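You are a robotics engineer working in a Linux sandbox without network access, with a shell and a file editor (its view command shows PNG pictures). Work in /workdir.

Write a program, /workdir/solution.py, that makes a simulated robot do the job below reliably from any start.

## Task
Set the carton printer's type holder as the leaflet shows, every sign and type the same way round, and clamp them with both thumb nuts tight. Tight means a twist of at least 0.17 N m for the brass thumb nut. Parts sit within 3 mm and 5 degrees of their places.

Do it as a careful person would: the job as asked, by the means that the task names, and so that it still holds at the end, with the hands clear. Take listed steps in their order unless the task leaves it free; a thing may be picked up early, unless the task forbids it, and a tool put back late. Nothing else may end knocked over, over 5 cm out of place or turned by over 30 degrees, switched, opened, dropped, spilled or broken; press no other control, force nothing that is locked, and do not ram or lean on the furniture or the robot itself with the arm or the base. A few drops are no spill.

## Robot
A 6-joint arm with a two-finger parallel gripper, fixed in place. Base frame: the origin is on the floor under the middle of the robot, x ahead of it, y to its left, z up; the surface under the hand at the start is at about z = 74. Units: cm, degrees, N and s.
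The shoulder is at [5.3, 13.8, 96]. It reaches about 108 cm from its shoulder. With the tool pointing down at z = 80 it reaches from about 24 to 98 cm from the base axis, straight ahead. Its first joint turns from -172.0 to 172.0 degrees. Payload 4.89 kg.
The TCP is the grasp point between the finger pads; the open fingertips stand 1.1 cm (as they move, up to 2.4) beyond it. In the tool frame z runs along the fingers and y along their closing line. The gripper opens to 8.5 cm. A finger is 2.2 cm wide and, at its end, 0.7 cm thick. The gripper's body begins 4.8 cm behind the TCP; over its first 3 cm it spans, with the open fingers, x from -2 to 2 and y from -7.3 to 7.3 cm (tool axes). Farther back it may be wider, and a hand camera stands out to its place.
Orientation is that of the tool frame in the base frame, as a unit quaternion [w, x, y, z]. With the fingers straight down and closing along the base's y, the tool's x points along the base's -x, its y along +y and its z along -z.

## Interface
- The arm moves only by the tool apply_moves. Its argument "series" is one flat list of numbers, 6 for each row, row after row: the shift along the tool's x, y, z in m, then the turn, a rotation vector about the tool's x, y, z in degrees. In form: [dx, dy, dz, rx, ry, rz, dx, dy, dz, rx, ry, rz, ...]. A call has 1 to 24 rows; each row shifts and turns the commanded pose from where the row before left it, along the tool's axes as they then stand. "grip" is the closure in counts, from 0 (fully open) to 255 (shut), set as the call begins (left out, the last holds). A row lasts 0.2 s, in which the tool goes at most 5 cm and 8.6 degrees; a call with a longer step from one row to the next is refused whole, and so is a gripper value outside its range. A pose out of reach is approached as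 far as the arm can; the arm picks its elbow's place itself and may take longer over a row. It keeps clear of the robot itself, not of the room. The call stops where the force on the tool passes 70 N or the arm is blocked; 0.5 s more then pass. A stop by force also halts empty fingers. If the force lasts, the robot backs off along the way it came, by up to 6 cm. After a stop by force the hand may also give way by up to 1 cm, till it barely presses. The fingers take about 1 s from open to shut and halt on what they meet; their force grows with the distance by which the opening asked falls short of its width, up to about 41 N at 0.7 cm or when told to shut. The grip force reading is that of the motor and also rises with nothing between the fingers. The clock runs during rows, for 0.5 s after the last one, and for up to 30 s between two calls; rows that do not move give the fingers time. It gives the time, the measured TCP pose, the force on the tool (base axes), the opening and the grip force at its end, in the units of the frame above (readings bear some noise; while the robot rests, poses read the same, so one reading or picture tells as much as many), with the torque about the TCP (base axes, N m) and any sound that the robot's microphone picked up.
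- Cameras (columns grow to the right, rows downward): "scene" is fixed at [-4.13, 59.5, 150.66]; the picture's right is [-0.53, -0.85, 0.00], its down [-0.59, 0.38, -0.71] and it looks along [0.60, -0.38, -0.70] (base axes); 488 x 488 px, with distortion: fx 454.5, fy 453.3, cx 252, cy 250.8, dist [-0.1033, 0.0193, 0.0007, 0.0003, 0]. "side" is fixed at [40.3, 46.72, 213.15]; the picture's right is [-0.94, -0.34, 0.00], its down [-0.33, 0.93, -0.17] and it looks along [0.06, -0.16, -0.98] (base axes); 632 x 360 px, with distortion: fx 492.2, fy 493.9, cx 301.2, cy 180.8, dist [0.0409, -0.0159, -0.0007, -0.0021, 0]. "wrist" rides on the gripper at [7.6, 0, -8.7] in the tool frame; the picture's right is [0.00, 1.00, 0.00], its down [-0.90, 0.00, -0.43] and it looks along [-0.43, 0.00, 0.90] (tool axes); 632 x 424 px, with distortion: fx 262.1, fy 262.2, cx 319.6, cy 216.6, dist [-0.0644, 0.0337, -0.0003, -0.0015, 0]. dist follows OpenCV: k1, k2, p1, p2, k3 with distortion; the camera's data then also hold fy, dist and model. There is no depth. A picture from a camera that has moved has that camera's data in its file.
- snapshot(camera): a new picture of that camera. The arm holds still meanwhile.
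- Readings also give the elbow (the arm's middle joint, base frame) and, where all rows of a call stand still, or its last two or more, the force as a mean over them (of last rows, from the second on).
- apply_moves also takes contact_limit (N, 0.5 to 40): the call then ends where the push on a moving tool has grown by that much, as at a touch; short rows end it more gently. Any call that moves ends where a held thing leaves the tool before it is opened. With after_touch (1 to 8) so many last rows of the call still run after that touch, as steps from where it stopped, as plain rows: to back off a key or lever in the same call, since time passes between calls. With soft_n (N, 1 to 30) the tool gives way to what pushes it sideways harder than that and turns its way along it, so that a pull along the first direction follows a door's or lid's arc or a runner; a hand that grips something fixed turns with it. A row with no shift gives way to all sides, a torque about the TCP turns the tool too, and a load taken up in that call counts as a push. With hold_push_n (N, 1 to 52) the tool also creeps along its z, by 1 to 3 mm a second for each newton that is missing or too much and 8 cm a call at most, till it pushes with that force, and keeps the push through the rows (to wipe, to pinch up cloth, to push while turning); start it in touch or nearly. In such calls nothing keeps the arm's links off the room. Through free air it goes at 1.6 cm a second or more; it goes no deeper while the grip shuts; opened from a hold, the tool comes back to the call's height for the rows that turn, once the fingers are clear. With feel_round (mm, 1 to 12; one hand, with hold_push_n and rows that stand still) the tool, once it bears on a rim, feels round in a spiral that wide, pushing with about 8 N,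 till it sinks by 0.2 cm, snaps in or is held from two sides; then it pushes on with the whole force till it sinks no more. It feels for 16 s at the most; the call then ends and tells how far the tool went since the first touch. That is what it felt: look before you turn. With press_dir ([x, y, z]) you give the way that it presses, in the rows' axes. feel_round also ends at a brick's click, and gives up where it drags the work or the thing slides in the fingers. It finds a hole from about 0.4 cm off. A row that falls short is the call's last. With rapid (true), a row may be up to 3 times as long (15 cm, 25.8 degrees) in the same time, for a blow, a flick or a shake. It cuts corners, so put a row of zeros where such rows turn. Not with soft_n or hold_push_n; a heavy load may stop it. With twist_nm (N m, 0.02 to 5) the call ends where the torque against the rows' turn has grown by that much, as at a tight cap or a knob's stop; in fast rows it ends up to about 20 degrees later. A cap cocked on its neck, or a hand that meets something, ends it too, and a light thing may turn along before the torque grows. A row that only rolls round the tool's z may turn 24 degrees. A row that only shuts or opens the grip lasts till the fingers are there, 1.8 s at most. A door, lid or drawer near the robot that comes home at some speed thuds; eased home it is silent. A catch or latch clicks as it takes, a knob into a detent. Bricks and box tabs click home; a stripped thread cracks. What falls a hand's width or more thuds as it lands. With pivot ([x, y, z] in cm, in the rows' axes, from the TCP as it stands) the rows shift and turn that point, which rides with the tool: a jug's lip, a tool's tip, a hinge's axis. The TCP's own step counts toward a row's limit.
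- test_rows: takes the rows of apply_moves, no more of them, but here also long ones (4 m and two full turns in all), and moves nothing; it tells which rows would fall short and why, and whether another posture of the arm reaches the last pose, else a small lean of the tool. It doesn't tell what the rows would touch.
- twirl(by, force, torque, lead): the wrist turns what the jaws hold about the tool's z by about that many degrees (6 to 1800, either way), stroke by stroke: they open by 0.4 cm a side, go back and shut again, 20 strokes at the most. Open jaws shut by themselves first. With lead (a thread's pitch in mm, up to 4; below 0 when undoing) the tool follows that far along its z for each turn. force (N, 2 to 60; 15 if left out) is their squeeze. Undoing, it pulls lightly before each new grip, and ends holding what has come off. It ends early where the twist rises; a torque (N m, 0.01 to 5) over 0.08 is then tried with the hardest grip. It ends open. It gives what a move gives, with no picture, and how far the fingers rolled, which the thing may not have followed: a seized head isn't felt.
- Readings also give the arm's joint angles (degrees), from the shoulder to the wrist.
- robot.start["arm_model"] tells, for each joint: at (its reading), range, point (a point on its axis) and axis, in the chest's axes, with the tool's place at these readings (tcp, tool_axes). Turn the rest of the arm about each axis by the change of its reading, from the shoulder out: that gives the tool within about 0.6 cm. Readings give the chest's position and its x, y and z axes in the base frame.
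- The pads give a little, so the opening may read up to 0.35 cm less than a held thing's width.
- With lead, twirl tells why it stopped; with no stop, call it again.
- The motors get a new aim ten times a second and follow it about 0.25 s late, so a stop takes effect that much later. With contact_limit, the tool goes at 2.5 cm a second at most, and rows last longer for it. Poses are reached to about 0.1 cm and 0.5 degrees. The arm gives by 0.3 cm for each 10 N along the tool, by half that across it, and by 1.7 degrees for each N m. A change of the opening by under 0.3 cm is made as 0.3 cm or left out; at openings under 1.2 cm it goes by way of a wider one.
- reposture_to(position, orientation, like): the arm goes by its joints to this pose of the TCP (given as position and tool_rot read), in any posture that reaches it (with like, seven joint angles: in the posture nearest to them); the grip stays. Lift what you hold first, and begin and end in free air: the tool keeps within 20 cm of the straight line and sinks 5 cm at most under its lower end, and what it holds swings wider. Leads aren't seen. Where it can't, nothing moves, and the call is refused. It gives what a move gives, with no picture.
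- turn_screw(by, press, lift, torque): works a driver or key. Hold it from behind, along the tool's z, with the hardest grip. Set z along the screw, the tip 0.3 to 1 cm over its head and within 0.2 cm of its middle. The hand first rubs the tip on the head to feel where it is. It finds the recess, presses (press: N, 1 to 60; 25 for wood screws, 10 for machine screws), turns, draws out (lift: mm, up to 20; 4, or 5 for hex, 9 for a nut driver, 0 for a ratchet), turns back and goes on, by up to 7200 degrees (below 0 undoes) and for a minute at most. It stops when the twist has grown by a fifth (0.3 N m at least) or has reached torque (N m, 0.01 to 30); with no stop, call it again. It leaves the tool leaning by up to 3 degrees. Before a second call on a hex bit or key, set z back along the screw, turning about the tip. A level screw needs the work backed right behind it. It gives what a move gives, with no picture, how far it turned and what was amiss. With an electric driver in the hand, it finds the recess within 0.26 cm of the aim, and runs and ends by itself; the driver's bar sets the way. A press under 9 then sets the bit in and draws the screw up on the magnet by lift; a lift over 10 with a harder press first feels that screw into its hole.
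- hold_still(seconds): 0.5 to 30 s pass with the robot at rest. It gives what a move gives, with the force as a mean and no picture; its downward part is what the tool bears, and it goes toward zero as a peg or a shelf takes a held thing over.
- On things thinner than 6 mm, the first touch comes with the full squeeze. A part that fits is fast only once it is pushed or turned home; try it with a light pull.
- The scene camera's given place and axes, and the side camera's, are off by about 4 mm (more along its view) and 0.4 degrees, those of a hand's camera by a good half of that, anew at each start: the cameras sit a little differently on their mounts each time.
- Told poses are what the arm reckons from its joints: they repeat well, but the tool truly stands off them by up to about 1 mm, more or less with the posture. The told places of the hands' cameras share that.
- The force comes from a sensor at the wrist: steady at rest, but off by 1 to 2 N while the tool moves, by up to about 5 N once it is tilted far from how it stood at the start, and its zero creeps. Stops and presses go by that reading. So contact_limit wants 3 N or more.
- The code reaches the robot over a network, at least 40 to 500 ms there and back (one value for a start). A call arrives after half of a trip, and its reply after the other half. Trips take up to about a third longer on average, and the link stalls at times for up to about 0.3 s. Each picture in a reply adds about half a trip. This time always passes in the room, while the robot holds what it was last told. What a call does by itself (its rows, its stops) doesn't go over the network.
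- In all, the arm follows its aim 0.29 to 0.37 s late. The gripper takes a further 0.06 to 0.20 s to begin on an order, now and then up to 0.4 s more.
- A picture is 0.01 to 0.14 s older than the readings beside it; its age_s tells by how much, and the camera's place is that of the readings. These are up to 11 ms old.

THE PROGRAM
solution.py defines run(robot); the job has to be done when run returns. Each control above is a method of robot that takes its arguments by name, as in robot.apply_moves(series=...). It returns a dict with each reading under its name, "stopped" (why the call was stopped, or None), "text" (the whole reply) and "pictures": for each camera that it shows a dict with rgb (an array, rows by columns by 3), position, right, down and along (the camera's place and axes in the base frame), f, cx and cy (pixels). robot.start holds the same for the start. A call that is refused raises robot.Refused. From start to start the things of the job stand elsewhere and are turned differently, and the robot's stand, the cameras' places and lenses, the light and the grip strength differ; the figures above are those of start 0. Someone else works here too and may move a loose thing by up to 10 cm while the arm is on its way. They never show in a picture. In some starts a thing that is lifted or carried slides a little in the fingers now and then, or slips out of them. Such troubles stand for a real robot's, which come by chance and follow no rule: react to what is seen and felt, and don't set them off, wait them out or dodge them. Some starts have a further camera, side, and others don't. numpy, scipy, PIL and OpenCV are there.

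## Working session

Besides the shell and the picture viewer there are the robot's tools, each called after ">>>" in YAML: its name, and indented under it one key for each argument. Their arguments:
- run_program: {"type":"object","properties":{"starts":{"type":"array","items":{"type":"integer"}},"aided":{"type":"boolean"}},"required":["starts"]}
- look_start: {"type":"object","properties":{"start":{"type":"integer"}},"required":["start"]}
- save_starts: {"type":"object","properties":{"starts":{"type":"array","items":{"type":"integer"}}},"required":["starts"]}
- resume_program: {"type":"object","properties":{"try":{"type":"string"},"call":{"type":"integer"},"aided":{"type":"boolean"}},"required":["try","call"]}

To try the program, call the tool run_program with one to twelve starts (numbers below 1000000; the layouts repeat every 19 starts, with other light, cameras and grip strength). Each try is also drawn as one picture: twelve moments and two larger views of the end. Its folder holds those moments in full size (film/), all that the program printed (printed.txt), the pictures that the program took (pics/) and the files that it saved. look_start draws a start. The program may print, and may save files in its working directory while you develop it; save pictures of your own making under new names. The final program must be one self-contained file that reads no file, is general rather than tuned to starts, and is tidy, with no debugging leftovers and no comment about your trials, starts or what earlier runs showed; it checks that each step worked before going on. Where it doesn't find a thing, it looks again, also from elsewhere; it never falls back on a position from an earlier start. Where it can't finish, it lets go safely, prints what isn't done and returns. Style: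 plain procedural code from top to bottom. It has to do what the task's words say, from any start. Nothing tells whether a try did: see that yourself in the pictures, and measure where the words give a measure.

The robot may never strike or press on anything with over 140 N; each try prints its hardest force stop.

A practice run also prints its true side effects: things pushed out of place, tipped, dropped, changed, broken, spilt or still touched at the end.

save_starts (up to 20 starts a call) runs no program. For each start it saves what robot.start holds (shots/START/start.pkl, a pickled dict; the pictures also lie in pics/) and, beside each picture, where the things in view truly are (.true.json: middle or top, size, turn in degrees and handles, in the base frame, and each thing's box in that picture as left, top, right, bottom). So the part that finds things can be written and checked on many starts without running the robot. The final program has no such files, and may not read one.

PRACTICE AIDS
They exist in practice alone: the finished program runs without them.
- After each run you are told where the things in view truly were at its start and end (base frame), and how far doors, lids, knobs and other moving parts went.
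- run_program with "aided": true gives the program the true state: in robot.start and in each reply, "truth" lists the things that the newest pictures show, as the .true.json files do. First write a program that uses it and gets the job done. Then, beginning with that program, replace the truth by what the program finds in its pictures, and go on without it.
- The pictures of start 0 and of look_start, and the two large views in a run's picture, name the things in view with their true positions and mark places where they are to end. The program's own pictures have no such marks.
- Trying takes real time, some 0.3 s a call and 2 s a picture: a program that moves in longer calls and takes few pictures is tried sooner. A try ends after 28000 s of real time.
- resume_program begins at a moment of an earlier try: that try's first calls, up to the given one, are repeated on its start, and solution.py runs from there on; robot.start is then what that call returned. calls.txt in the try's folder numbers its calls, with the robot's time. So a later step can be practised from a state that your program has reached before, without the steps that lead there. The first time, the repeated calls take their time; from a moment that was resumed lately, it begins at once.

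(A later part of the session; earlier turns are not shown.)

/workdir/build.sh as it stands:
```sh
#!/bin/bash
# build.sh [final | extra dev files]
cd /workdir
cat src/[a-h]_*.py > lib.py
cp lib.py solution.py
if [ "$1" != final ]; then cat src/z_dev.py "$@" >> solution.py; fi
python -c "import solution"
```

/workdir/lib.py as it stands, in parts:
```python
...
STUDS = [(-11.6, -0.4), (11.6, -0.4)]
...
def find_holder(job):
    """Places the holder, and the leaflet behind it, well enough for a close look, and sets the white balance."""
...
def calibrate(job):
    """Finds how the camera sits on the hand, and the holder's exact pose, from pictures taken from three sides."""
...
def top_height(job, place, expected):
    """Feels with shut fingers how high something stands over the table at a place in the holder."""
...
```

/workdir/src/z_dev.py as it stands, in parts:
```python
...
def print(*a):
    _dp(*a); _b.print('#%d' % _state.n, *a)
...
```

>>> run_program:
  starts: [112,50,51,52,53,54,55,56]
  aided: true

```text
start 112: the program ran to its end; ended at 941 s after 308 calls; force stops 0; side effects: none; picture: runs/031_start112/film.png
truly, at the start (base frame, cm): type holder middle [67.8, 22.3, 76.0], turned -55.0 degrees; arrows block middle [43.8, 58.3, 75.5], turned 88.0 degrees; glass block middle [46.6, 35.5, 75.5], turned 91.0 degrees; umbrella block middle [51.6, 52.2, 75.5], turned -143.0 degrees; letter ar type middle [66.3, -12.8, 75.5], turned -145.0 degrees; figure four type middle [93.8, 8.3, 75.5], turned -96.0 degrees; figure seven type middle [82.8, -13.5, 75.5], turned 178.0 degrees; letter ef type middle [39.0, 29.2, 75.5], turned 105.0 degrees; figure two type middle [79.5, -3.0, 75.5], turned 71.0 degrees; clamp bar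 middle [54.5, 9.3, 74.9], turned -48.0 degrees; brass thumb nut middle [43.2, 44.5, 74.7], turned -68.0 degrees; brass thumb nut middle [46.0, 9.1, 74.7], turned 116.0 degrees
truly, at the end (base frame, cm): type holder middle [67.8, 22.3, 76.0], turned -55.0 degrees; arrows block middle [73.5, 19.7, 76.6], turned -54.0 degrees; glass block middle [70.4, 24.2, 76.6], turned -55.0 degrees; umbrella block middle [67.3, 28.5, 76.6], turned -54.0 degrees; letter ar type middle [68.5, 15.0, 76.6], turned -55.0 degrees; figure four type middle [66.8, 17.6, 76.6], turned -54.0 degrees; figure seven type middle [64.9, 20.1, 76.6], turned -54.0 degrees; letter ef type middle [63.0, 22.9, 76.6], turned -55.0 degrees; figure two type middle [61.2, 25.5, 76.6], turned -55.0 degrees; clamp bar middle [67.4, 22.0, 76.9], turned -55.0 degrees; brass thumb nut middle [74.2, 12.6, 77.4], turned -99.0 degrees; brass thumb nut middle [60.8, 31.5, 77.4], turned -95.0 degrees; leaflet middle [81.4, 41.2, 87.3], turned -46.0 degrees; letter tee type middle [66.5, -4.2, 75.5], turned -45.0 degrees
#274 one nut withstands 0.38 N m
#306 other nut withstands 0.39 N m
#308 The holder is set and clamped.
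#308 real time 1422

start 50: the program ran to its end; ended at 974 s after 349 calls; force stops 0; side effects: none; picture: runs/031_start50/film.png
truly, at the start (base frame, cm): type holder middle [60.2, 38.0, 76.0], turned -48.0 degrees; arrows block middle [51.7, 68.5, 75.5], turned -150.0 degrees; glass block middle [36.9, 33.0, 75.5], turned -160.0 degrees; umbrella block middle [49.8, 58.5, 75.5], turned -47.0 degrees; letter ar type middle [95.2, 14.9, 75.5], turned -118.0 degrees; figure four type middle [71.9, 4.5, 75.5], turned 99.0 degrees; figure seven type middle [74.5, 21.6, 75.5], turned 94.0 degrees; letter ef type middle [38.1, 23.8, 75.5], turned 132.0 degrees; figure two type middle [81.3, 13.0, 75.5], turned 168.0 degrees; clamp bar middle [56.1, 23.3, 74.9], turned -38.0 degrees; brass thumb nut middle [53.9, 15.2, 74.7], turned 27.0 degrees; brass thumb nut middle [43.9, 46.9, 74.7], turned 100.0 degrees
truly, at the end (base frame, cm): type holder middle [60.2, 38.0, 76.0], turned -48.0 degrees; arrows block middle [66.2, 36.1, 76.6], turned -48.0 degrees; glass block middle [62.6, 40.1, 76.6], turned -48.0 degrees; umbrella block middle [59.0, 44.1, 76.6], turned -48.0 degrees; letter ar type middle [61.9, 30.8, 76.6], turned -48.0 degrees; figure four type middle [59.7, 33.3, 76.6], turned -48.0 degrees; figure seven type middle [57.6, 35.5, 76.6], turned -48.0 degrees; letter ef type middle [55.3, 38.0, 76.6], turned -47.0 degrees; figure two type middle [53.2, 40.3, 76.6], turned -48.0 degrees; clamp bar middle [60.0, 37.7, 76.9], turned -48.0 degrees; brass thumb nut middle [67.7, 29.2, 77.4], turned -8.0 degrees; brass thumb nut middle [52.1, 46.3, 77.4], turned -118.0 degrees; leaflet middle [82.2, 50.1, 87.3], turned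 -48.0 degrees; letter tee type middle [62.9, 6.4, 75.5], turned -45.0 degrees
#295 one nut withstands 0.24 N m
#347 other nut withstands 0.25 N m
#349 The holder is set and clamped.
#349 real time 1560

start 51: the program ran to its end; ended at 868 s after 312 calls; force stops 0; side effects: none; picture: runs/031_start51/film.png
truly, at the start (base frame, cm): type holder middle [74.4, 38.8, 76.0], turned -42.0 degrees; arrows block middle [55.9, 49.5, 75.5], turned 101.0 degrees; glass block middle [43.1, 48.9, 75.5], turned -155.0 degrees; umbrella block middle [60.0, 58.6, 75.5], turned -110.0 degrees; letter ar type middle [66.1, 20.9, 75.5], turned 114.0 degrees; figure four type middle [87.7, -2.1, 75.5], turned -171.0 degrees; figure seven type middle [89.2, 28.3, 75.5], turned -148.0 degrees; letter ef type middle [43.1, 34.7, 75.5], turned 58.0 degrees; figure two type middle [85.6, 18.2, 75.5], turned -128.0 degrees; clamp bar middle [67.6, 29.9, 74.9], turned -46.0 degrees; brass thumb nut middle [67.1, 10.9, 74.7], turned 100.0 degrees; brass thumb nut middle [55.6, 22.6, 74.7], turned 41.0 degrees
truly, at the end (base frame, cm): type holder middle [74.4, 38.8, 76.0], turned -42.0 degrees; arrows block middle [80.6, 37.5, 76.6], turned -42.0 degrees; glass block middle [76.6, 41.2, 76.6], turned -42.0 degrees; umbrella block middle [72.6, 44.9, 76.6], turned -42.0 degrees; letter ar type middle [76.7, 31.9, 76.6], turned -42.0 degrees; figure four type middle [74.4, 34.1, 76.6], turned -43.0 degrees; figure seven type middle [71.9, 36.1, 76.6], turned -42.0 degrees; letter ef type middle [69.7, 38.3, 76.6], turned -43.0 degrees; figure two type middle [67.3, 40.4, 76.6], turned -42.0 degrees; clamp bar middle [74.2, 38.5, 76.9], turned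 -42.0 degrees; brass thumb nut middle [82.7, 30.7, 77.4], turned 61.0 degrees; brass thumb nut middle [65.6, 46.3, 77.4], turned 1.0 degrees; leaflet middle [88.5, 54.6, 87.3], turned -44.0 degrees; letter tee type middle [73.5, 9.9, 75.5], turned -45.0 degrees
#74 the fingers did not close on umbrella as they should
#275 one nut withstands 0.39 N m
#310 other nut withstands 0.41 N m
#312 The holder is set and clamped.
#312 real time 1259

start 52: the program ran to its end; ended at 852 s after 295 calls; force stops 0; side effects: none; picture: runs/031_start52/film.png
truly, at the start (base frame, cm): type holder middle [63.5, 31.7, 76.0], turned -51.0 degrees; arrows block middle [28.8, 34.9, 75.5], turned 26.0 degrees; glass block middle [39.7, 48.4, 75.5], turned -4.0 degrees; umbrella block middle [44.7, 60.3, 75.5], turned 132.0 degrees; letter ar type middle [92.5, 17.6, 75.5], turned -99.0 degrees; figure four type middle [82.6, 22.4, 75.5], turned -59.0 degrees; figure seven type middle [43.3, 19.9, 75.5], turned 165.0 degrees; letter ef type middle [34.6, 28.9, 75.5], turned -42.0 degrees; figure two type middle [55.2, 6.4, 75.5], turned -36.0 degrees; clamp bar middle [52.6, 24.2, 74.9], turned -37.0 degrees; brass thumb nut middle [53.7, 49.7, 74.7], turned 131.0 degrees; brass thumb nut middle [41.3, 39.5, 74.7], turned 105.0 degrees
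truly, at the end (base frame, cm): type holder middle [63.5, 31.7, 76.0], turned -51.0 degrees; arrows block middle [69.3, 29.6, 76.6], turned -51.0 degrees; glass block middle [66.0, 33.7, 76.6], turned -51.0 degrees; umbrella block middle [62.6, 38.0, 76.6], turned -51.0 degrees; letter ar type middle [64.7, 24.5, 76.6], turned -51.0 degrees; figure four type middle [62.7, 27.0, 76.6], turned -50.0 degrees; figure seven type middle [60.7, 29.4, 76.6], turned -51.0 degrees; letter ef type middle [58.7, 31.9, 76.6], turned -51.0 degrees; figure two type middle [56.7, 34.4, 76.6], turned -51.0 degrees; clamp bar middle [63.2, 31.5, 76.9], turned -51.0 degrees; brass thumb nut middle [55.9, 40.5, 77.4], turned -74.0 degrees; brass thumb nut middle [70.5, 22.5, 77.4], turned 80.0 degrees; leaflet middle [77.2, 54.5, 87.3], turned -34.0 degrees; letter tee type middle [62.9, 6.4, 75.5], turned -45.0 degrees
#261 one nut withstands 0.38 N m
#293 other nut withstands 0.40 N m
#295 The holder is set and clamped.
#295 real time 1237

start 53: the program ran to its end; ended at 1000 s after 362 calls; force stops 0; side effects: none; picture: runs/031_start53/film.png
truly, at the start (base frame, cm): type holder middle [67.8, 36.4, 76.0], turned -43.0 degrees; arrows block middle [39.6, 42.0, 75.5], turned -66.0 degrees; glass block middle [56.7, 55.6, 75.5], turned -131.0 degrees; umbrella block middle [51.8, 75.4, 75.5], turned -10.0 degrees; letter ar type middle [92.3, 30.3, 75.5], turned -32.0 degrees; figure four type middle [59.9, 15.2, 75.5], turned 158.0 degrees; figure seven type middle [65.6, 19.7, 75.5], turned -1.0 degrees; letter ef type middle [42.7, 52.8, 75.5], turned 135.0 degrees; figure two type middle [85.6, 2.5, 75.5], turned -122.0 degrees; clamp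 bar middle [48.2, 27.2, 74.9], turned 107.0 degrees; brass thumb nut middle [45.4, 45.6, 74.7], turned -55.0 degrees; brass thumb nut middle [33.9, 34.7, 74.7], turned -13.0 degrees; letter tee type middle [66.5, 9.9, 75.5], turned -45.0 degrees
truly, at the end (base frame, cm): type holder middle [67.8, 36.4, 76.0], turned -44.0 degrees; arrows block middle [74.0, 35.0, 76.6], turned -44.0 degrees; glass block middle [70.0, 38.8, 76.6], turned -44.0 degrees; umbrella block middle [66.2, 42.5, 76.6], turned -44.0 degrees; letter ar type middle [70.0, 29.5, 76.6], turned -44.0 degrees; figure four type middle [67.7, 31.6, 76.6], turned -44.0 degrees; figure seven type middle [65.3, 33.8, 76.6], turned -44.0 degrees; letter ef type middle [63.1, 36.0, 76.6], turned -43.0 degrees; figure two type middle [60.7, 38.3, 76.6], turned -43.0 degrees; clamp bar middle [67.5, 36.1, 76.9], turned 136.0 degrees; brass thumb nut middle [59.2, 44.1, 77.4], turned -89.0 degrees; brass thumb nut middle [76.0, 28.2, 77.4], turned 134.0 degrees; leaflet middle [81.5, 57.9, 87.3], turned -55.0 degrees; letter tee type middle [66.5, 9.9, 75.5], turned -45.0 degrees
#190 R lay awkwardly and is taken afresh from a free place
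#303 one nut withstands 0.26 N m
#360 other nut withstands 0.24 N m
#362 The holder is set and clamped.
#362 real time 1608

start 54: the program ran to its end; ended at 948 s after 333 calls; force stops 0; side effects: none; picture: runs/031_start54/film.png
truly, at the start (base frame, cm): type holder middle [53.0, 24.1, 76.0], turned -49.0 degrees; arrows block middle [24.3, 25.1, 75.5], turned -39.0 degrees; glass block middle [32.5, 30.4, 75.5], turned -12.0 degrees; umbrella block middle [37.9, 54.6, 75.5], turned -162.0 degrees; letter ar type middle [66.0, 5.7, 75.5], turned -120.0 degrees; figure four type middle [72.8, 9.8, 75.5], turned -120.0 degrees; figure seven type middle [77.3, 0.7, 75.5], turned -16.0 degrees; letter ef type middle [31.6, 18.5, 75.5], turned 37.0 degrees; figure two type middle [42.0, 5.3, 75.5], turned 167.0 degrees; clamp bar middle [49.0, 9.1, 74.9], turned -39.0 degrees; brass thumb nut middle [35.7, 37.3, 74.7], turned -134.0 degrees; brass thumb nut middle [67.6, 29.7, 74.7], turned -156.0 degrees; letter tee type middle [59.4, -4.2, 75.5], turned -45.0 degrees
truly, at the end (base frame, cm): type holder middle [53.0, 24.1, 76.0], turned -48.0 degrees; arrows block middle [59.0, 22.2, 76.6], turned -49.0 degrees; glass block middle [55.4, 26.3, 76.6], turned -49.0 degrees; umbrella block middle [51.8, 30.3, 76.6], turned -48.0 degrees; letter ar type middle [54.6, 16.9, 76.6], turned -48.0 degrees; figure four type middle [52.5, 19.3, 76.6], turned -49.0 degrees; figure seven type middle [50.3, 21.8, 76.6], turned -49.0 degrees; letter ef type middle [48.2, 24.1, 76.6], turned -49.0 degrees; figure two type middle [46.1, 26.6, 76.6], turned -48.0 degrees; clamp bar middle [52.7, 23.8, 76.9], turned -49.0 degrees; brass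 thumb nut middle [45.0, 32.5, 77.4], turned 2.0 degrees; brass thumb nut middle [60.4, 15.2, 77.4], turned 21.0 degrees; leaflet middle [77.6, 40.9, 87.3], turned -41.0 degrees; letter tee type middle [59.4, -4.2, 75.5], turned -45.0 degrees
#77 DEV slid umbrella 3.39 -> 3.92 [([51.9, 30.4, 80.4], -48.0, 1)]
#121 DEV slid 2 3.52 -> 3.65 [([46.1, 26.7, 80.6], -49.0, 0)]
#143 DEV slid R 3.42 -> 3.86 [([54.5, 17.0, 80.3], -49.0, 1)]
#274 other nut withstands 0.33 N m
#331 one nut withstands 0.31 N m
#333 The holder is set and clamped.
#333 real time 1547

start 55: the program ran to its end; ended at 956 s after 351 calls; force stops 0; side effects: none; picture: runs/031_start55/film.png
truly, at the start (base frame, cm): type holder middle [67.8, 22.3, 76.0], turned -55.0 degrees; arrows block middle [43.8, 58.3, 75.5], turned 88.0 degrees; glass block middle [46.6, 35.5, 75.5], turned 91.0 degrees; umbrella block middle [51.6, 52.2, 75.5], turned -143.0 degrees; letter ar type middle [66.3, -12.8, 75.5], turned -145.0 degrees; figure four type middle [93.8, 8.3, 75.5], turned -96.0 degrees; figure seven type middle [82.8, -13.5, 75.5], turned 178.0 degrees; letter ef type middle [39.0, 29.2, 75.5], turned 105.0 degrees; figure two type middle [79.5, -3.0, 75.5], turned 71.0 degrees; clamp bar middle [54.5, 9.3, 74.9], turned -48.0 degrees; brass thumb nut middle [43.2, 44.5, 74.7], turned -68.0 degrees; brass thumb nut middle [46.0, 9.1, 74.7], turned 116.0 degrees
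truly, at the end (base frame, cm): type holder middle [67.8, 22.3, 76.0], turned -55.0 degrees; arrows block middle [73.5, 19.7, 76.6], turned -54.0 degrees; glass block middle [70.4, 24.1, 76.6], turned -54.0 degrees; umbrella block middle [67.2, 28.5, 76.6], turned -54.0 degrees; letter ar type middle [68.6, 15.1, 76.6], turned -55.0 degrees; figure four type middle [66.8, 17.6, 76.6], turned -54.0 degrees; figure seven type middle [64.9, 20.1, 76.6], turned -55.0 degrees; letter ef type middle [63.0, 22.7, 76.6], turned -55.0 degrees; figure two type middle [61.2, 25.4, 76.6], turned -55.0 degrees; clamp bar middle [67.4, 22.1, 76.9], turned -55.0 degrees; brass thumb nut middle [74.2, 12.6, 77.4], turned -94.0 degrees; brass thumb nut middle [60.8, 31.5, 77.4], turned -97.0 degrees; leaflet middle [81.4, 41.2, 87.3], turned -46.0 degrees; letter tee type middle [66.5, -4.2, 75.5], turned -45.0 degrees
#297 one nut withstands 0.29 N m
#349 other nut withstands 0.30 N m
#351 The holder is set and clamped.
#351 real time 1496

start 56: the program ran to its end; ended at 982 s after 355 calls; force stops 0; side effects: none; picture: runs/031_start56/film.png
truly, at the start (base frame, cm): type holder middle [73.1, 30.4, 76.0], turned -50.0 degrees; arrows block middle [53.4, 42.1, 75.5], turned 150.0 degrees; glass block middle [39.1, 39.7, 75.5], turned -166.0 degrees; umbrella block middle [66.5, 65.3, 75.5], turned 36.0 degrees; letter ar type middle [94.9, 6.1, 75.5], turned 17.0 degrees; figure four type middle [69.6, -3.4, 75.5], turned -59.0 degrees; figure seven type middle [97.9, 14.2, 75.5], turned 99.0 degrees; letter ef type middle [47.6, 49.2, 75.5], turned -44.0 degrees; figure two type middle [82.8, 3.9, 75.5], turned -137.0 degrees; clamp bar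 middle [62.2, 17.8, 74.9], turned 132.0 degrees; brass thumb nut middle [45.9, 31.9, 74.7], turned -166.0 degrees; brass thumb nut middle [60.9, 11.5, 74.7], turned 77.0 degrees
truly, at the end (base frame, cm): type holder middle [73.1, 30.4, 76.0], turned -50.0 degrees; arrows block middle [79.0, 28.3, 76.6], turned -50.0 degrees; glass block middle [75.5, 32.5, 76.6], turned -51.0 degrees; umbrella block middle [72.1, 36.6, 76.6], turned -51.0 degrees; letter ar type middle [74.4, 23.2, 76.6], turned -51.0 degrees; figure four type middle [72.3, 25.7, 76.6], turned -50.0 degrees; figure seven type middle [70.3, 28.1, 76.6], turned -50.0 degrees; letter ef type middle [68.3, 30.7, 76.6], turned -50.0 degrees; figure two type middle [66.2, 33.1, 76.6], turned -50.0 degrees; clamp bar middle [72.8, 30.2, 76.9], turned 130.0 degrees; brass thumb nut middle [80.2, 21.3, 77.4], turned 168.0 degrees; brass thumb nut middle [65.3, 39.1, 77.4], turned -131.0 degrees; leaflet middle [90.3, 48.7, 87.3], turned -45.0 degrees; letter tee type middle [73.5, 2.8, 75.5], turned -45.0 degrees
#57 DEV slid glass 3.37 -> 4.31 [([75.6, 32.5, 79.9], -50.0, 0)]
#75 umbrella lay awkwardly and is taken afresh from a free place
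#121 F slipped out of the fingers
#229 7 lay awkwardly and is taken afresh from a free place
#321 one nut withstands 0.38 N m
#353 other nut withstands 0.40 N m
#355 The holder is set and clamped.
#355 real time 1449
```

```bash
cd /workdir; python aud.py 031; for d in runs/031*; do echo -n "${d:5}: "; grep '^ top_height' $d/dev.txt | awk '{printf "%s ",$2}'; echo; done
```

```text
follow q bar           n  17 [0.93 0.93 0.94 0.97 1.   1.   1.  ] 031_start50 031_start55
follow q first         n  19 [0.61 0.63 0.66 0.84 0.97 0.99 1.  ] 031_start55 031_start51
follow q nut           n  41 [0.62 0.64 0.7  0.82 1.   1.   1.  ] 031_start50 031_start52
follow q piece         n 128 [0.57 0.67 0.72 0.87 0.96 0.98 1.  ] 031_start50 031_start52
gap-width bar          n   8 [-0.01 -0.01 -0.01 -0.01  0.01  0.01  0.01] 031_start112 031_start56
gap-width nut          n  16 [-0.11 -0.11 -0.1  -0.04 -0.01 -0.01 -0.01] 031_start53 031_start54
gap-width piece        n  65 [-0.01 -0.01 -0.01  0.    0.01  0.01  0.01] 031_start51 031_start54
hover bar corr2        n   8 [0.86 0.86 0.87 0.89 0.94 0.96 0.97] 031_start50 031_start51
hover bar holes        n   8 [20.  20.  20.  27.5 40.  40.  40. ] 031_start50 031_start54
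hover bar outline      n   8 [1. 1. 1. 1. 1. 1. 1.] 031_start112 031_start56
hover nut corr360      n  16 [0.9  0.9  0.91 0.95 0.97 0.98 0.98] 031_start112 031_start51
hover nut share        n  16 [0.71 0.72 0.78 1.   1.   1.   1.  ] 031_start55 031_start56
hover piece corr10     n  69 [0.75 0.77 0.8  0.9  0.95 0.98 0.98] 031_start56 031_start56
hover piece corr4      n  69 [0.83 0.86 0.89 0.93 0.96 0.97 0.97] 031_start54 031_start56
hover piece outline    n  69 [0.91 0.94 0.97 1.   1.   1.   1.  ] 031_start50 031_start56
hover piece share      n  69 [0.96 0.96 0.98 1.   1.   1.   1.  ] 031_start52 031_start56
load bar level         n   8 [1. 1. 1. 1. 1. 1. 1.] 031_start112 031_start56
load bar upright       n  17 [1. 1. 1. 1. 1. 1. 1.] 031_start112 031_start56
load nut level         n  16 [0.75 0.75 0.76 0.82 0.9  0.91 0.92] 031_start112 031_start53
load nut upright       n  41 [0.73 0.78 0.83 0.88 0.96 0.98 0.98] 031_start112 031_start55
load piece level       n  65 [0.81 0.83 0.88 0.97 1.   1.   1.  ] 031_start54 031_start56
load piece upright     n 147 [0.65 0.8  0.84 0.97 1.   1.   1.  ] 031_start56 031_start56
pocket off             n 201 [0.01 0.01 0.02 0.05 0.09 0.1  0.15] 031_start112 031_start51
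pocket q               n 201 [0.83 0.98 1.   1.   1.   1.   1.  ] 031_start55 031_start56
pocket yaw             n 201 [0.  0.  0.  0.2 0.3 0.5 0.6] 031_start112 031_start56
top ?                  n   8 [1.57 1.57 1.58 1.62 1.7  1.76 1.77] 031_start51 031_start112
top bar                n   8 [3.67 3.67 3.67 3.7  3.71 3.71 3.71] 031_start55 031_start53
top nut                n  16 [3.99 3.99 3.99 4.   4.02 4.03 4.03] 031_start52 031_start54
top piece              n  64 [3.96 3.96 3.97 3.99 4.01 4.02 4.02] 031_start112 031_start54
twist                  n  16 [0.24 0.24 0.24 0.35 0.4  0.41 0.41] 031_start50 031_start51
underside bar          n   8 [2.46 2.46 2.47 2.5  2.51 2.52 2.52] 031_start52 031_start50
underside nut          n  16 [3.14 3.16 3.21 3.3  3.39 3.4  3.41] 031_start55 031_start50
underside piece        n  64 [0.86 1.   1.07 1.11 1.15 1.17 1.19] 031_start50 031_start52
zero                   n   8 [0.07 0.07 0.08 0.11 0.2  0.26 0.27] 031_start51 031_start112
031_start112: 1.77 3.99 3.98 4.01 3.96 3.96 3.99 3.99 4.00 3.71 4.01 4.02 
031_start50: 1.62 3.98 4.00 4.01 3.98 3.99 4.00 3.98 3.99 3.70 4.01 4.01 
031_start51: 1.57 3.99 4.00 4.00 4.00 3.99 3.99 4.00 4.00 3.70 4.00 4.02 
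031_start52: 1.61 3.99 4.00 3.99 3.97 3.99 4.00 4.01 3.99 3.70 3.99 4.00 
031_start53: 1.58 4.01 3.99 3.99 4.01 4.02 4.01 4.01 4.02 3.71 4.01 4.01 
031_start54: 1.60 4.02 4.01 4.01 4.00 4.01 3.99 4.01 4.01 3.69 4.03 4.00 
031_start55: 1.64 3.99 3.97 3.97 3.98 3.97 3.96 3.99 3.98 3.67 3.99 4.00 
031_start56: 1.67 3.99 3.99 3.98 3.98 3.97 4.00 4.00 3.97 3.67 3.99 3.99 
```

```bash
cd /workdir && cat > src/x_probe.py <<'E'

def do_job(job):
    find_holder(job); calibrate(job)
    for what, place, h in (('band', (0, -0.4), 1.5), ('rim', (8.2, -3.6), 1.5), ('plate', (11, -4.2), 1.1), ('plate2', (-11, 3.6), 1.1), ('pocket', (0, 3.2), 1.1), ('table', (-16.5, -4), 0), ('stud', STUDS[0], 3.9)):
        print(what, '%.2f' % top_height(job, place, h))
E
./build.sh src/x_probe.py
```

```text
(no output)
```

>>> run_program:
  starts: [54]
  aided: true

```text
start 54: the program ran to its end; ended at 116 s after 45 calls; force stops 0; side effects: none; picture: runs/032_start54/film.png
truly, at the start (base frame, cm): type holder middle [53.0, 24.1, 76.0], turned -49.0 degrees; arrows block middle [24.3, 25.1, 75.5], turned -39.0 degrees; glass block middle [32.5, 30.4, 75.5], turned -12.0 degrees; umbrella block middle [37.9, 54.6, 75.5], turned -162.0 degrees; letter ar type middle [66.0, 5.7, 75.5], turned -120.0 degrees; figure four type middle [72.8, 9.8, 75.5], turned -120.0 degrees; figure seven type middle [77.3, 0.7, 75.5], turned -16.0 degrees; letter ef type middle [31.6, 18.5, 75.5], turned 37.0 degrees; figure two type middle [42.0, 5.3, 75.5], turned 167.0 degrees; clamp bar middle [49.0, 9.1, 74.9], turned -39.0 degrees; brass thumb nut middle [35.7, 37.3, 74.7], turned -134.0 degrees; brass thumb nut middle [67.6, 29.7, 74.7], turned -156.0 degrees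; letter tee type middle [59.4, -4.2, 75.5], turned -45.0 degrees
truly, at the end (base frame, cm): type holder middle [53.0, 24.1, 76.0], turned -49.0 degrees; arrows block middle [24.3, 25.1, 75.5], turned -39.0 degrees; glass block middle [32.5, 30.4, 75.5], turned -12.0 degrees; umbrella block middle [37.9, 54.6, 75.5], turned -162.0 degrees; letter ar type middle [66.0, 5.7, 75.5], turned -120.0 degrees; figure four type middle [72.8, 9.8, 75.5], turned -120.0 degrees; figure seven type middle [77.3, 0.7, 75.5], turned -16.0 degrees; letter ef type middle [31.6, 18.5, 75.5], turned 37.0 degrees; figure two type middle [42.0, 5.3, 75.5], turned 167.0 degrees; clamp bar middle [49.0, 9.1, 74.9], turned -39.0 degrees; brass thumb nut middle [35.7, 37.3, 74.7], turned -134.0 degrees; brass thumb nut middle [67.6, 29.7, 74.7], turned -156.0 degrees; leaflet middle [77.6, 40.9, 87.3], turned -41.0 degrees; letter tee type middle [59.4, -4.2, 75.5], turned -45.0 degrees
#15 band 1.61
#20 rim 1.60
#25 plate 1.13
#30 plate2 1.10
#35 pocket 1.10
#41 table 0.01
#45 stud 3.95
#45 Not done: umbrella, glass, arrows, 2, F, 7, 4, R, bar, one nut, other nut
#45 real time 173
```

```bash
cd /workdir && cat build.sh && grep -n "zero_heights" -r src | head && sed -n 1,140p src/h_job.py
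```

```text
#!/bin/bash
# build.sh [final | extra dev files]
cd /workdir
cat src/[a-h]_*.py > lib.py
cp lib.py solution.py
if [ "$1" != final ]; then cat src/z_dev.py "$@" >> solution.py; fi
python -c "import solution" 
src/z_dev.py:93:_zh = zero_heights
src/z_dev.py:94:def zero_heights(j): _zh(j); _dp(' AUD zero %.2f' % j.zero)
src/h_job.py:15:def zero_heights(job):
src/h_job.py:181:        zero_heights(job)
# ---------------------------------------------------------------- the steps of the leaflet

def top_height(job, place, expected):
    """Feels with shut fingers how high something stands over the table at a place in the holder."""
    holder = job.things["holder"]
    set_fingers(job, 0.0)
    tools = [tool_pose(apply(holder, (*place, 0)), yaw_of(holder) + turn) for turn in (0, 180)]
    travel(job, cruising(job, min(tools, key=lambda tool: abs(winding(job, tool)[0] - winding(job, job.aim)[0]))))
    lower(job, TABLE + expected - 1.0 + fingertips(0), 0.1, 6)
    height = job.tool[2, 3] - fingertips(0) - TABLE
    rise(job)
    return height


def zero_heights(job):
    """Touches the holder's frame, to learn by how much the heights that the arm tells are off."""
    error = top_height(job, np.mean(STUDS, axis=0), FRAME_TOP) - FRAME_TOP
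    set_fingers(job, 8.5)
    if abs(error) > 0.7:
        raise Setback("the holder's frame was not where the fingers felt for it")
    job.zero += error
    job.tool = job.aim = pose((0, 0, -error)) @ job.tool


def stands_flat(job, name):
    return top_height(job, POCKETS[name], POCKET_FLOOR + PIECE_TOP) < POCKET_FLOOR + PIECE_TOP + 0.16


def tick_off(job, name):
    del job.astray[name]
    job.done.add(name)


def strike_off(job, names):
    for name in names:
        job.done.remove(name)
        job.astray[name] = job.things[name][:2, 3]
    if names:
        raise Setback(f"not properly seated: {', '.join(names)}")


def set_piece(job, names):
    """Sets one more of the named pieces into its pocket."""
    pick(job, names)
    name = job.held.name
    line_up(job, POCKETS[name], FRAME_TOP + 0.4, 0)
    lower_load(job, POCKET_FLOOR - 0.3, 0.1, 5)
    if underside_height(job) > POCKET_FLOOR + 0.12:
        feel_in(job, 8)
    if underside_height(job) > POCKET_FLOOR + 0.35:
        raise Setback(f"{name} has not found its pocket")
    let_go(job, 0.8)
    move(job, [at_height(job.aim, HOVER + 1)])
    if not (in_pocket(job, name, look(job)) and stands_flat(job, name)):
        raise Setback(f"{name} has not gone home in its pocket")
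    tick_off(job, name)


def unseated(job):
    """The pieces that no picture from above shows in their own pockets."""
    holder, names = job.things["holder"], list(POCKETS)
    for y in (0, -5):
        if names:
            view = look_down(job, apply(holder, (0, y, 0)), 26, yaw_of(holder) - 90)
            names = [name for name in names if not in_pocket(job, name, view)]
    return names


def set_bar(job):
    pick(job, ["bar"])
    middle = np.mean(STUDS, axis=0)
    turned = wrap(yaw_of(job.tool @ job.held.offset) - yaw_of(job.things["holder"]))
    line_up(job, middle, STUD_TOP + 0.5, 180 * (abs(turned) > 90))
    lower_load(job, BAR_SEAT + 0.6, 0.12, 6)
    if underside_height(job) > BAR_SEAT + 1.0:
        feel_in(job, 10)
    if underside_height(job) > BAR_SEAT + 1.0:
        raise Setback("the bar has not gone on to the studs")
    let_go(job, 0.7)
    seat = top_height(job, middle, BAR_SEAT + BAR_TOP) - BAR_TOP
    job.things["bar"] = job.things["holder"] @ pose((*middle, seat))
    if seat > BAR_SEAT + 0.18:
        grasp(job, best_grip(job, ["bar"]))
        set_aside(job)
        strike_off(job, [name for name in POCKETS if not stands_flat(job, name)])
    if abs(seat - BAR_SEAT) > 0.18:
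        raise Setback("the bar did not lie flat on the pieces' feet")
    tick_off(job, "bar")


def twist_withstood(job):
    """Turns the nut on in small steps with the hardest grip, past a whole facet of its rim, and reads the twist."""
    heading = max(winding(job, job.tool)[0], wrist_stop(job, job.tool[:2, 3]) + 70)
    move(job, [tool_pose(job.tool[:3, 3], heading)])
    zero = np.mean([set_fingers(job, 3.7)["ft_torque"][2] for _ in range(4)])
    set_fingers(job, 0.0)
    twists = [0.0, 0.0]
    while len(twists) < 24 and np.mean(twists[-2:]) < TWIST and job.gap > NUT_RADIUS:
        twists.append(command(job, "apply_moves", series=[0.0] * 5 + [1.8])["ft_torque"][2] - zero)
    set_fingers(job, 3.7)
    job.aim = job.tool
    return np.convolve(twists, (0.5, 0.5)).max()


def screw_down(job):
    """Spins the nut between the fingers down its stud; returns the twist that it withstands in the end."""
    twist = 0.0
    for rounds in range(5):
        stopped = command(job, "twirl", by=1800, lead=1.0, torque=TWIST)["stopped"]
        job.aim = job.tool
        if stopped or rounds >= 2:
            twist = max(twist, twist_withstood(job))
        if twist > 1.25 * TIGHT:
            break
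    return twist


def set_nut(job, stud):
    pick(job, NUTS)
    name = job.held.name
    line_up(job, stud, STUD_TOP + 0.4, 180 * (stud[0] > 0))
    lower_load(job, STUD_TOP - 0.6, 0.1, 5)
    feel_in(job, 8)
    if underside_height(job) > STUD_TOP - 0.25:
        raise Setback("the nut has not found the stud")
    job.held, job.things[name] = None, job.things["holder"] @ pose((*stud, BAR_SEAT + BAR_FLAT))
    job.astray[name] = job.things[name][:2, 3]
    twist = screw_down(job)
    if twist < TIGHT / 2:
        raise Setback("the nut turns without getting tight")
    rise(job)
    if top_height(job, stud, BAR_SEAT + BAR_FLAT + NUT_TOP) > BAR_SEAT + BAR_FLAT + NUT_TOP + 0.2:
        raise Setback("the nut has stuck before it reached the bar")
    print(f"{name} withstands {twist:.2f} N m")
    job.slack += [name] * bool(twist < TIGHT)
    tick_off(job, name)


def unscrew(job, name, stud):
    """Takes a nut off the stud on which it sits."""
```

```bash
cd /workdir && cat src/a_head.py
```

```text
"""Sets the carton printer's type holder: three blocks, five types, the clamp bar and two thumb nuts.

Units are cm, degrees and N. A pose is a 4 x 4 matrix whose origin lies in the middle of the thing's
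underside; the y axis of the holder and of a piece points to the top of the sign.
"""
from contextlib import suppress
from functools import lru_cache
from itertools import product
from types import SimpleNamespace

import cv2
import numpy as np
from scipy.ndimage import gaussian_filter1d, map_coordinates
from scipy.optimize import least_squares
from scipy.spatial.transform import Rotation

TABLE = 74.0

# The pockets in the holder's frame, as the leaflet fills them. The T is a spare and stays where it is.
BLOCKS = {"umbrella": (-5.4, 3.2), "glass": (0.0, 3.2), "arrows": (5.4, 3.2)}
TYPES = {"2": (-6.4, -3.6), "F": (-3.2, -3.6), "7": (0.0, -3.6), "4": (3.2, -3.6), "R": (6.4, -3.6)}
POCKETS = {**BLOCKS, **TYPES}
PIECES = [*POCKETS, "T"]
NUTS = ["one nut", "other nut"]
PARTS = [*POCKETS, "bar", *NUTS]
PLATE = (13.5, 6.8)  # half the sides of the holder
STUDS = [(-11.6, -0.4), (11.6, -0.4)]

# Places in the holder's frame over which the table is looked at.
NEAR_PLACES = [(22, 4), (22, -18), (-22, -18), (-22, 4)]
FAR_PLACES = [(-45, 15), (-45, -15), (0, -28), (0, 3), (45, -15), (45, 15)]

# Heights over the holder's underside.
POCKET_FLOOR, FRAME_TOP, BAR_SEAT, STUD_TOP = 1.1, 1.5, 1.9, 3.9
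# Heights over a part's own underside.
PIECE_TOP, BAR_FLAT, BAR_TOP, NUT_TOP = 3.0, 0.8, 1.9, 1.4
NUT_RADIUS = 1.23

HEADROOM = 1.2        # what hand and load keep over all that they pass
HOVER = TABLE + 10.0  # height of the TCP for a close look
TIGHT = 0.17          # N m that a nut has to withstand
TWIST = 0.32          # N m up to which the nuts are turned, if the grip allows
TILT_RANGE, ROLL_RANGE = (-30, 45), (-45, 45)  # how far the hand can lean close to the table
TRIES = 16            # attempts in a row that may get no further part done

# The wrist camera's axes (right, down, along) and place in the tool frame, as drawn.
CAMERA_AXES = np.array([[0.0, -0.9034, -0.4288], [1.0, 0.0, 0.0], [0.0, -0.4288, 0.9034]])
CAMERA_PLACE = np.array([7.6, 0.0, -8.7])

CLOTH_COLOUR = (71, 80, 91)  # the table's cloth, as a camera without a colour cast shows it

# Colour mixes that are high inside an outline and low outside it.
BLUE, WARM, ORANGE, DARK, PALE, BRASS = range(6)
MIXES = np.array([[-1, 0, 1], [1, 0, -1], [1.5, -1.5, 0], [-1, 0, 0], [1.6, 0, -1], [0.7, 0.3, -1.1]])

# Materials, and how they look beside the table's cloth: the logarithms of red over green, of green over blue
# and of the brightness, followed by how far each of these may be off.
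CLOTH, PLASTIC, STEEL, WOOD, RUBBER, INK, YELLOW, OTHER = range(8)
TONES = np.array([
    [0.00, 0.00, -0.10, 0.08, 0.08, 2.00],
    [-0.17, -0.15, 0.00, 0.20, 0.13, 2.00],
    [0.13, 0.16, 0.30, 0.10, 0.11, 2.00],
    [0.35, 0.53, -0.20, 0.13, 0.24, 2.00],
    [0.58, 0.49, 0.35, 0.16, 0.16, 1.30],
    [0.22, 0.20, -0.70, 0.25, 0.20, 0.65],
    [0.30, 0.95, 0.00, 0.26, 0.50, 2.50],
])


class Setback(Exception):
    """An attempt has failed; the step can be tried again."""


class Unfinished(Exception):
    """A step cannot be done."""


# ---------------------------------------------------------------- poses

def pose(position, yaw=0.0):
    frame = np.eye(4)
    frame[:3, :3] = Rotation.from_euler("z", yaw, degrees=True).as_matrix()
    frame[:3, 3] = position
    return frame


def nudge(change):
    """The pose of a shift and a rotation vector, six numbers in all."""
    frame = pose(change[:3])
    frame[:3, :3] = Rotation.from_rotvec(change[3:6], degrees=True).as_matrix()
    return frame


def apply(frame, points):
    return np.asarray(points, float) @ frame[:3, :3].T + frame[:3, 3]


def local(frame, points):
    return (np.asarray(points, float) - frame[:3, 3]) @ frame[:3, :3]


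def yaw_of(frame):
    return np.degrees(np.arctan2(frame[1, 0], frame[0, 0]))


def at_height(frame, height):
    return pose((0, 0, height - frame[2, 3])) @ frame


def wrap(angle, period=360.0):
    return (angle + period / 2) % period - period / 2


def apart(first, second):
    """Distance of two poses, seen from above."""
    return np.hypot(*(first[:2, 3] - second[:2, 3]))
```

```bash
cd /workdir && sed -n 140,260p src/h_job.py && cat src/e_arm.py
```

```text
    """Takes a nut off the stud on which it sits."""
    job.things[name] = job.things["holder"] @ pose((*stud, BAR_SEAT + BAR_FLAT + 0.3))
    job.awry.discard(name)
    grasp(job, best_grip(job, [name]))
    held, job.held = job.held, None
    for _ in range(4):
        command(job, "twirl", by=-1800, lead=-1.0)
        job.aim = job.tool
        if abs(job.gap - held.width) < 0.3:
            job.held = held
            return
    job.astray[name] = job.tool[:2, 3]
    raise Setback("the nut has not come off its stud")


def put_right(job):
    """Takes up one of the parts that lie awry, to be set aside more nearly upright, or gets it out of a tight corner."""
    grip = best_grip(job, sorted(job.awry))
    place = local(job.things["holder"], middle_of(grip.name, job.things[grip.name]))
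    studs = [stud for stud in STUDS if np.linalg.norm(place[:2] - stud) < 0.6]
    if grip.name in NUTS and studs:
        unscrew(job, grip.name, studs[0])
    elif grip.room < 0.1 and job.tries % 2:
        slide_clear(job, grip.name)
    else:
        grasp(job, grip)


def clear_hand(job):
    """Gets the hand empty and clear of everything."""
    rise(job)
    if job.held:
        set_aside(job)
    if job.astray:
        move(job, [at_height(job.aim, max(job.aim[2, 3], HOVER + 2))])


def find_everything(job):
    """Makes sure that the holder and all parts are known, looking afresh for what has gone astray."""
    if job.mount is None:
        find_holder(job)
        zero_heights(job)
        calibrate(job)
        survey(job)
    if job.astray.pop("holder", None) is not None:
        refind_holder(job)
    while job.astray:
        relocate(job, *job.astray.popitem())
    for name in PARTS:
        if name not in job.things:
            search(job, name)


def next_step(job):
    clear_hand(job)
    find_everything(job)
    if job.awry:
        put_right(job)
    elif not job.done.issuperset(BLOCKS):
        set_piece(job, BLOCKS)
    elif not job.done.issuperset(TYPES):
        set_piece(job, TYPES)
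    elif "bar" not in job.done:
        strike_off(job, unseated(job))
        set_bar(job)
    else:
        set_nut(job, STUDS[len(job.done.intersection(NUTS))])


def do_job(job):
    record = 0
    while not job.done.issuperset(PARTS):
        try:
            next_step(job)
        except Setback as setback:
            print(setback)
        job.tries = 0 if len(job.done) > record else job.tries + 1
        record = max(record, len(job.done))
        if job.tries == TRIES:
            raise Unfinished(f"{TRIES} attempts in a row got no further")
    job.done.difference_update(unseated(job))


def run(robot):
    tool = told_pose(robot.start)
    job = SimpleNamespace(
        robot=robot, shoulder=np.add(robot.start["chest position"], robot.start["arm_model"]["point"][0]),
        tool=tool, aim=tool, gap=robot.start["finger_gap"],  # as last read, and as last commanded
        zero=0.0,     # by how much the told heights lie over the true ones
        mount=None,   # the camera's pose on the hand, once it is measured
        gains=1.0,    # what takes the colour cast out of its pictures
        things={},    # the poses of what is known and not in the hand
        held=None,
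        done=set(),
        slack=[],     # nuts that are on, but that the fingers could not get tight
        astray={},    # where to look for things whose pose is in doubt
        awry=set(),   # parts that don't stand upright on the table
        ground=[],    # places where things have stood on the table
        tried=[],     # the tool's poses in the grips tried so far
        tries=0)      # attempts since a further part was done
    try:
        do_job(job)
    except (Setback, Unfinished) as reason:
        print(f"Stopping: {reason}")
        with suppress(Setback):
            clear_hand(job)
    undone = [name for name in PARTS if name not in job.done or name in job.slack]
    print(f"Not done: {', '.join(undone)}" if undone else "The holder is set and clamped.")
# ---------------------------------------------------------------- moving the arm

def tool_pose(position, heading, tilt=0.0, roll=0.0):
    """The fingers point down and the camera's side faces the heading. A tilt turns the hand about the closing line,
    at 25 so far that the camera looks straight down; a roll leans it towards one finger."""
    return pose(position, heading) @ nudge((0, 0, 0, 180 + roll, 0, 0)) @ nudge((0, 0, 0, 0, tilt, 0))


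def told_pose(reply):
    frame = pose(reply["position"])
    frame[:3, :3] = Rotation.from_quat(np.roll(reply["tool_rot"], -1)).as_matrix()
    return frame


def wrist_stop(job, place):
    """The heading at which the last joint meets its stop when the tool points down over a place."""
    x, y = place[:2] - job.shoulder[:2]
    return np.degrees(np.arctan2(y, x) - np.arcsin(min(1.0, 13.5 / np.hypot(x, y))))


def winding(job, tool):
    """The heading of the tool, counted so that no turn passes the last joint's stop, and the degrees left to that stop."""
    stop = wrist_stop(job, tool[:2, 3])
    turn = (yaw_of(tool) - stop) % 360
    return stop + turn, min(turn, 360 - turn) - 5


def overreach(job, tool):
    """By how much a pose lies farther out than the arm reaches with its elbow still a little bent."""
    x, y, z = tool[:3, 3] - 24.2 * tool[:3, 2] - job.shoulder
    return np.sqrt(max(0.0, x * x + y * y - 13.3 ** 2)) - 10.0 - np.sqrt(80.3 ** 2 - z * z)


def between(job, start, end, step=4.0):
    """Poses that lead straight from start to end, one row apart."""
    first, last = winding(job, start)[0], winding(job, end)[0]
    lean = pose((0, 0, 0), -first)[:3, :3] @ start[:3, :3]
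    swing = Rotation.from_matrix(lean.T @ pose((0, 0, 0), -last)[:3, :3] @ end[:3, :3]).as_rotvec(degrees=True)
    shift = end[:3, 3] - start[:3, 3]
    count = int(max(np.linalg.norm(shift) / step, (abs(last - first) + np.linalg.norm(swing)) / 8.0)) + 1
    poses = []
    for part in np.arange(1, count + 1) / count:
        frame = pose(start[:3, 3] + part * shift, first + part * (last - first))
        frame[:3, :3] = frame[:3, :3] @ lean @ Rotation.from_rotvec(part * swing, degrees=True).as_matrix()
        poses.append(frame)
    return poses


def command(job, control, **arguments):
    """Calls one of the robot's controls, and keeps track of the tool and of what it holds."""
    try:
        reply = getattr(job.robot, control)(**arguments)
    except job.robot.Refused as refusal:
        job.aim = job.tool
        raise Setback(f"the robot refused a move: {refusal}") from None
    job.tool, job.gap = pose((0, 0, -job.zero)) @ told_pose(reply), reply["finger_gap"]
    error = np.linalg.inv(job.aim) @ job.tool
    turn = Rotation.from_matrix(error[:3, :3]).as_rotvec(degrees=True)
    if reply["stopped"] or np.abs(error[:3, 3]).max() > 0.1 or np.abs(turn).max() > 0.5:
        job.aim = job.tool
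    if job.held and (job.gap < 0.55 * job.held.width or "left the tool" in (reply["stopped"] or "")):
        name, job.held = job.held.name, None
        job.astray[name] = job.tool[:2, 3]
        raise Setback(f"{name} slipped out of the fingers")
    return reply


def move(job, waypoints, step=4.0, **options):
    """Goes through the waypoints; returns why the arm stopped early, or None."""
    poses = [job.aim]
    for waypoint in waypoints:
        if not np.allclose(waypoint, poses[-1], atol=0.003):
            poses += between(job, poses[-1], waypoint, step) + [waypoint]
    for first in range(0, len(poses) - 1, 24):
        rows, previous = [], job.aim
        for frame in poses[first + 1:first + 25]:
            change = np.linalg.inv(previous) @ frame
            rows += [*(change[:3, 3] / 100), *Rotation.from_matrix(change[:3, :3]).as_rotvec(degrees=True)]
            previous = frame
        job.aim = previous
        stopped = command(job, "apply_moves", series=[float(value) for value in rows], **options)["stopped"]
        if stopped:
            return stopped
        if np.linalg.norm(job.tool[:3, 3] - previous[:3, 3]) > 0.4:
            return "the pose is out of reach"
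    return None


def lower(job, height, step, limit):
    """Goes straight down to a height of the TCP; returns True if it met something on the way."""
    return move(job, [at_height(job.aim, height)], step, contact_limit=limit) is not None


def set_fingers(job, gap):
    return command(job, "apply_moves", series=[0.0] * 6, grip=int(np.clip(round(255 * (1 - gap / 8.5)), 0, 255)))


def load_boxes(job, tool):
    return boxes_of(job.held.name, tool @ job.held.offset) if job.held else []


def obstacles(job, but=None):
    return [box for name, frame in job.things.items() if name != but for box in boxes_of(name, frame)]


def cruising(job, tool):
    """The pose, raised as far as it takes for hand and load to pass over everything but the leaflet.
    A load goes straight up; empty fingers go back the way they point."""
    highest = max([TABLE + POCKET_FLOOR + PIECE_TOP] + [filling([box])[:, 2].max() for box in obstacles(job, "leaflet")])
    lowest = filling(hand_boxes(tool, 0.0) + hand_boxes(tool, job.gap) + load_boxes(job, tool))[:, 2].min()
    way = np.array([0, 0, 1]) if job.held else tool[:3, 2] / tool[2, 2]
    return pose(way * max(0.0, highest + HEADROOM - lowest)) @ tool


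def travel(job, target):
    """Rises, crosses to the target, round the leaflet if need be, and sinks to it. Loads are carried more slowly."""
    leaflet = job.things.get("leaflet")
    ends = [cruising(job, job.aim), cruising(job, target)]
    routes = [ends]
    if leaflet is not None:
        for distance in (8, 14, 20):
            pulled = [pose(-leaflet[:3, 1] * max(0.0, local(leaflet, end[:3, 3])[1] + distance)) @ end for end in ends]
            routes.append([ends[0], *pulled, ends[1]])

    def room(route):
        tools = [tool for start, end in zip(route, route[1:]) for tool in between(job, start, end)]
        points = np.vstack([filling(hand_boxes(tool, job.gap) + load_boxes(job, tool)) for tool in tools])
        return min(1.5, clearance(points, boxes_of("leaflet", leaflet)))

    stopped = move(job, [*(max(routes, key=room) if len(routes) > 1 else ends), target], 2.0 if job.held else 4.0)
    if stopped:
        raise Setback(f"the arm was stopped on its way: {stopped}")


def rise(job):
    move(job, [cruising(job, job.aim)], 2.0)
```

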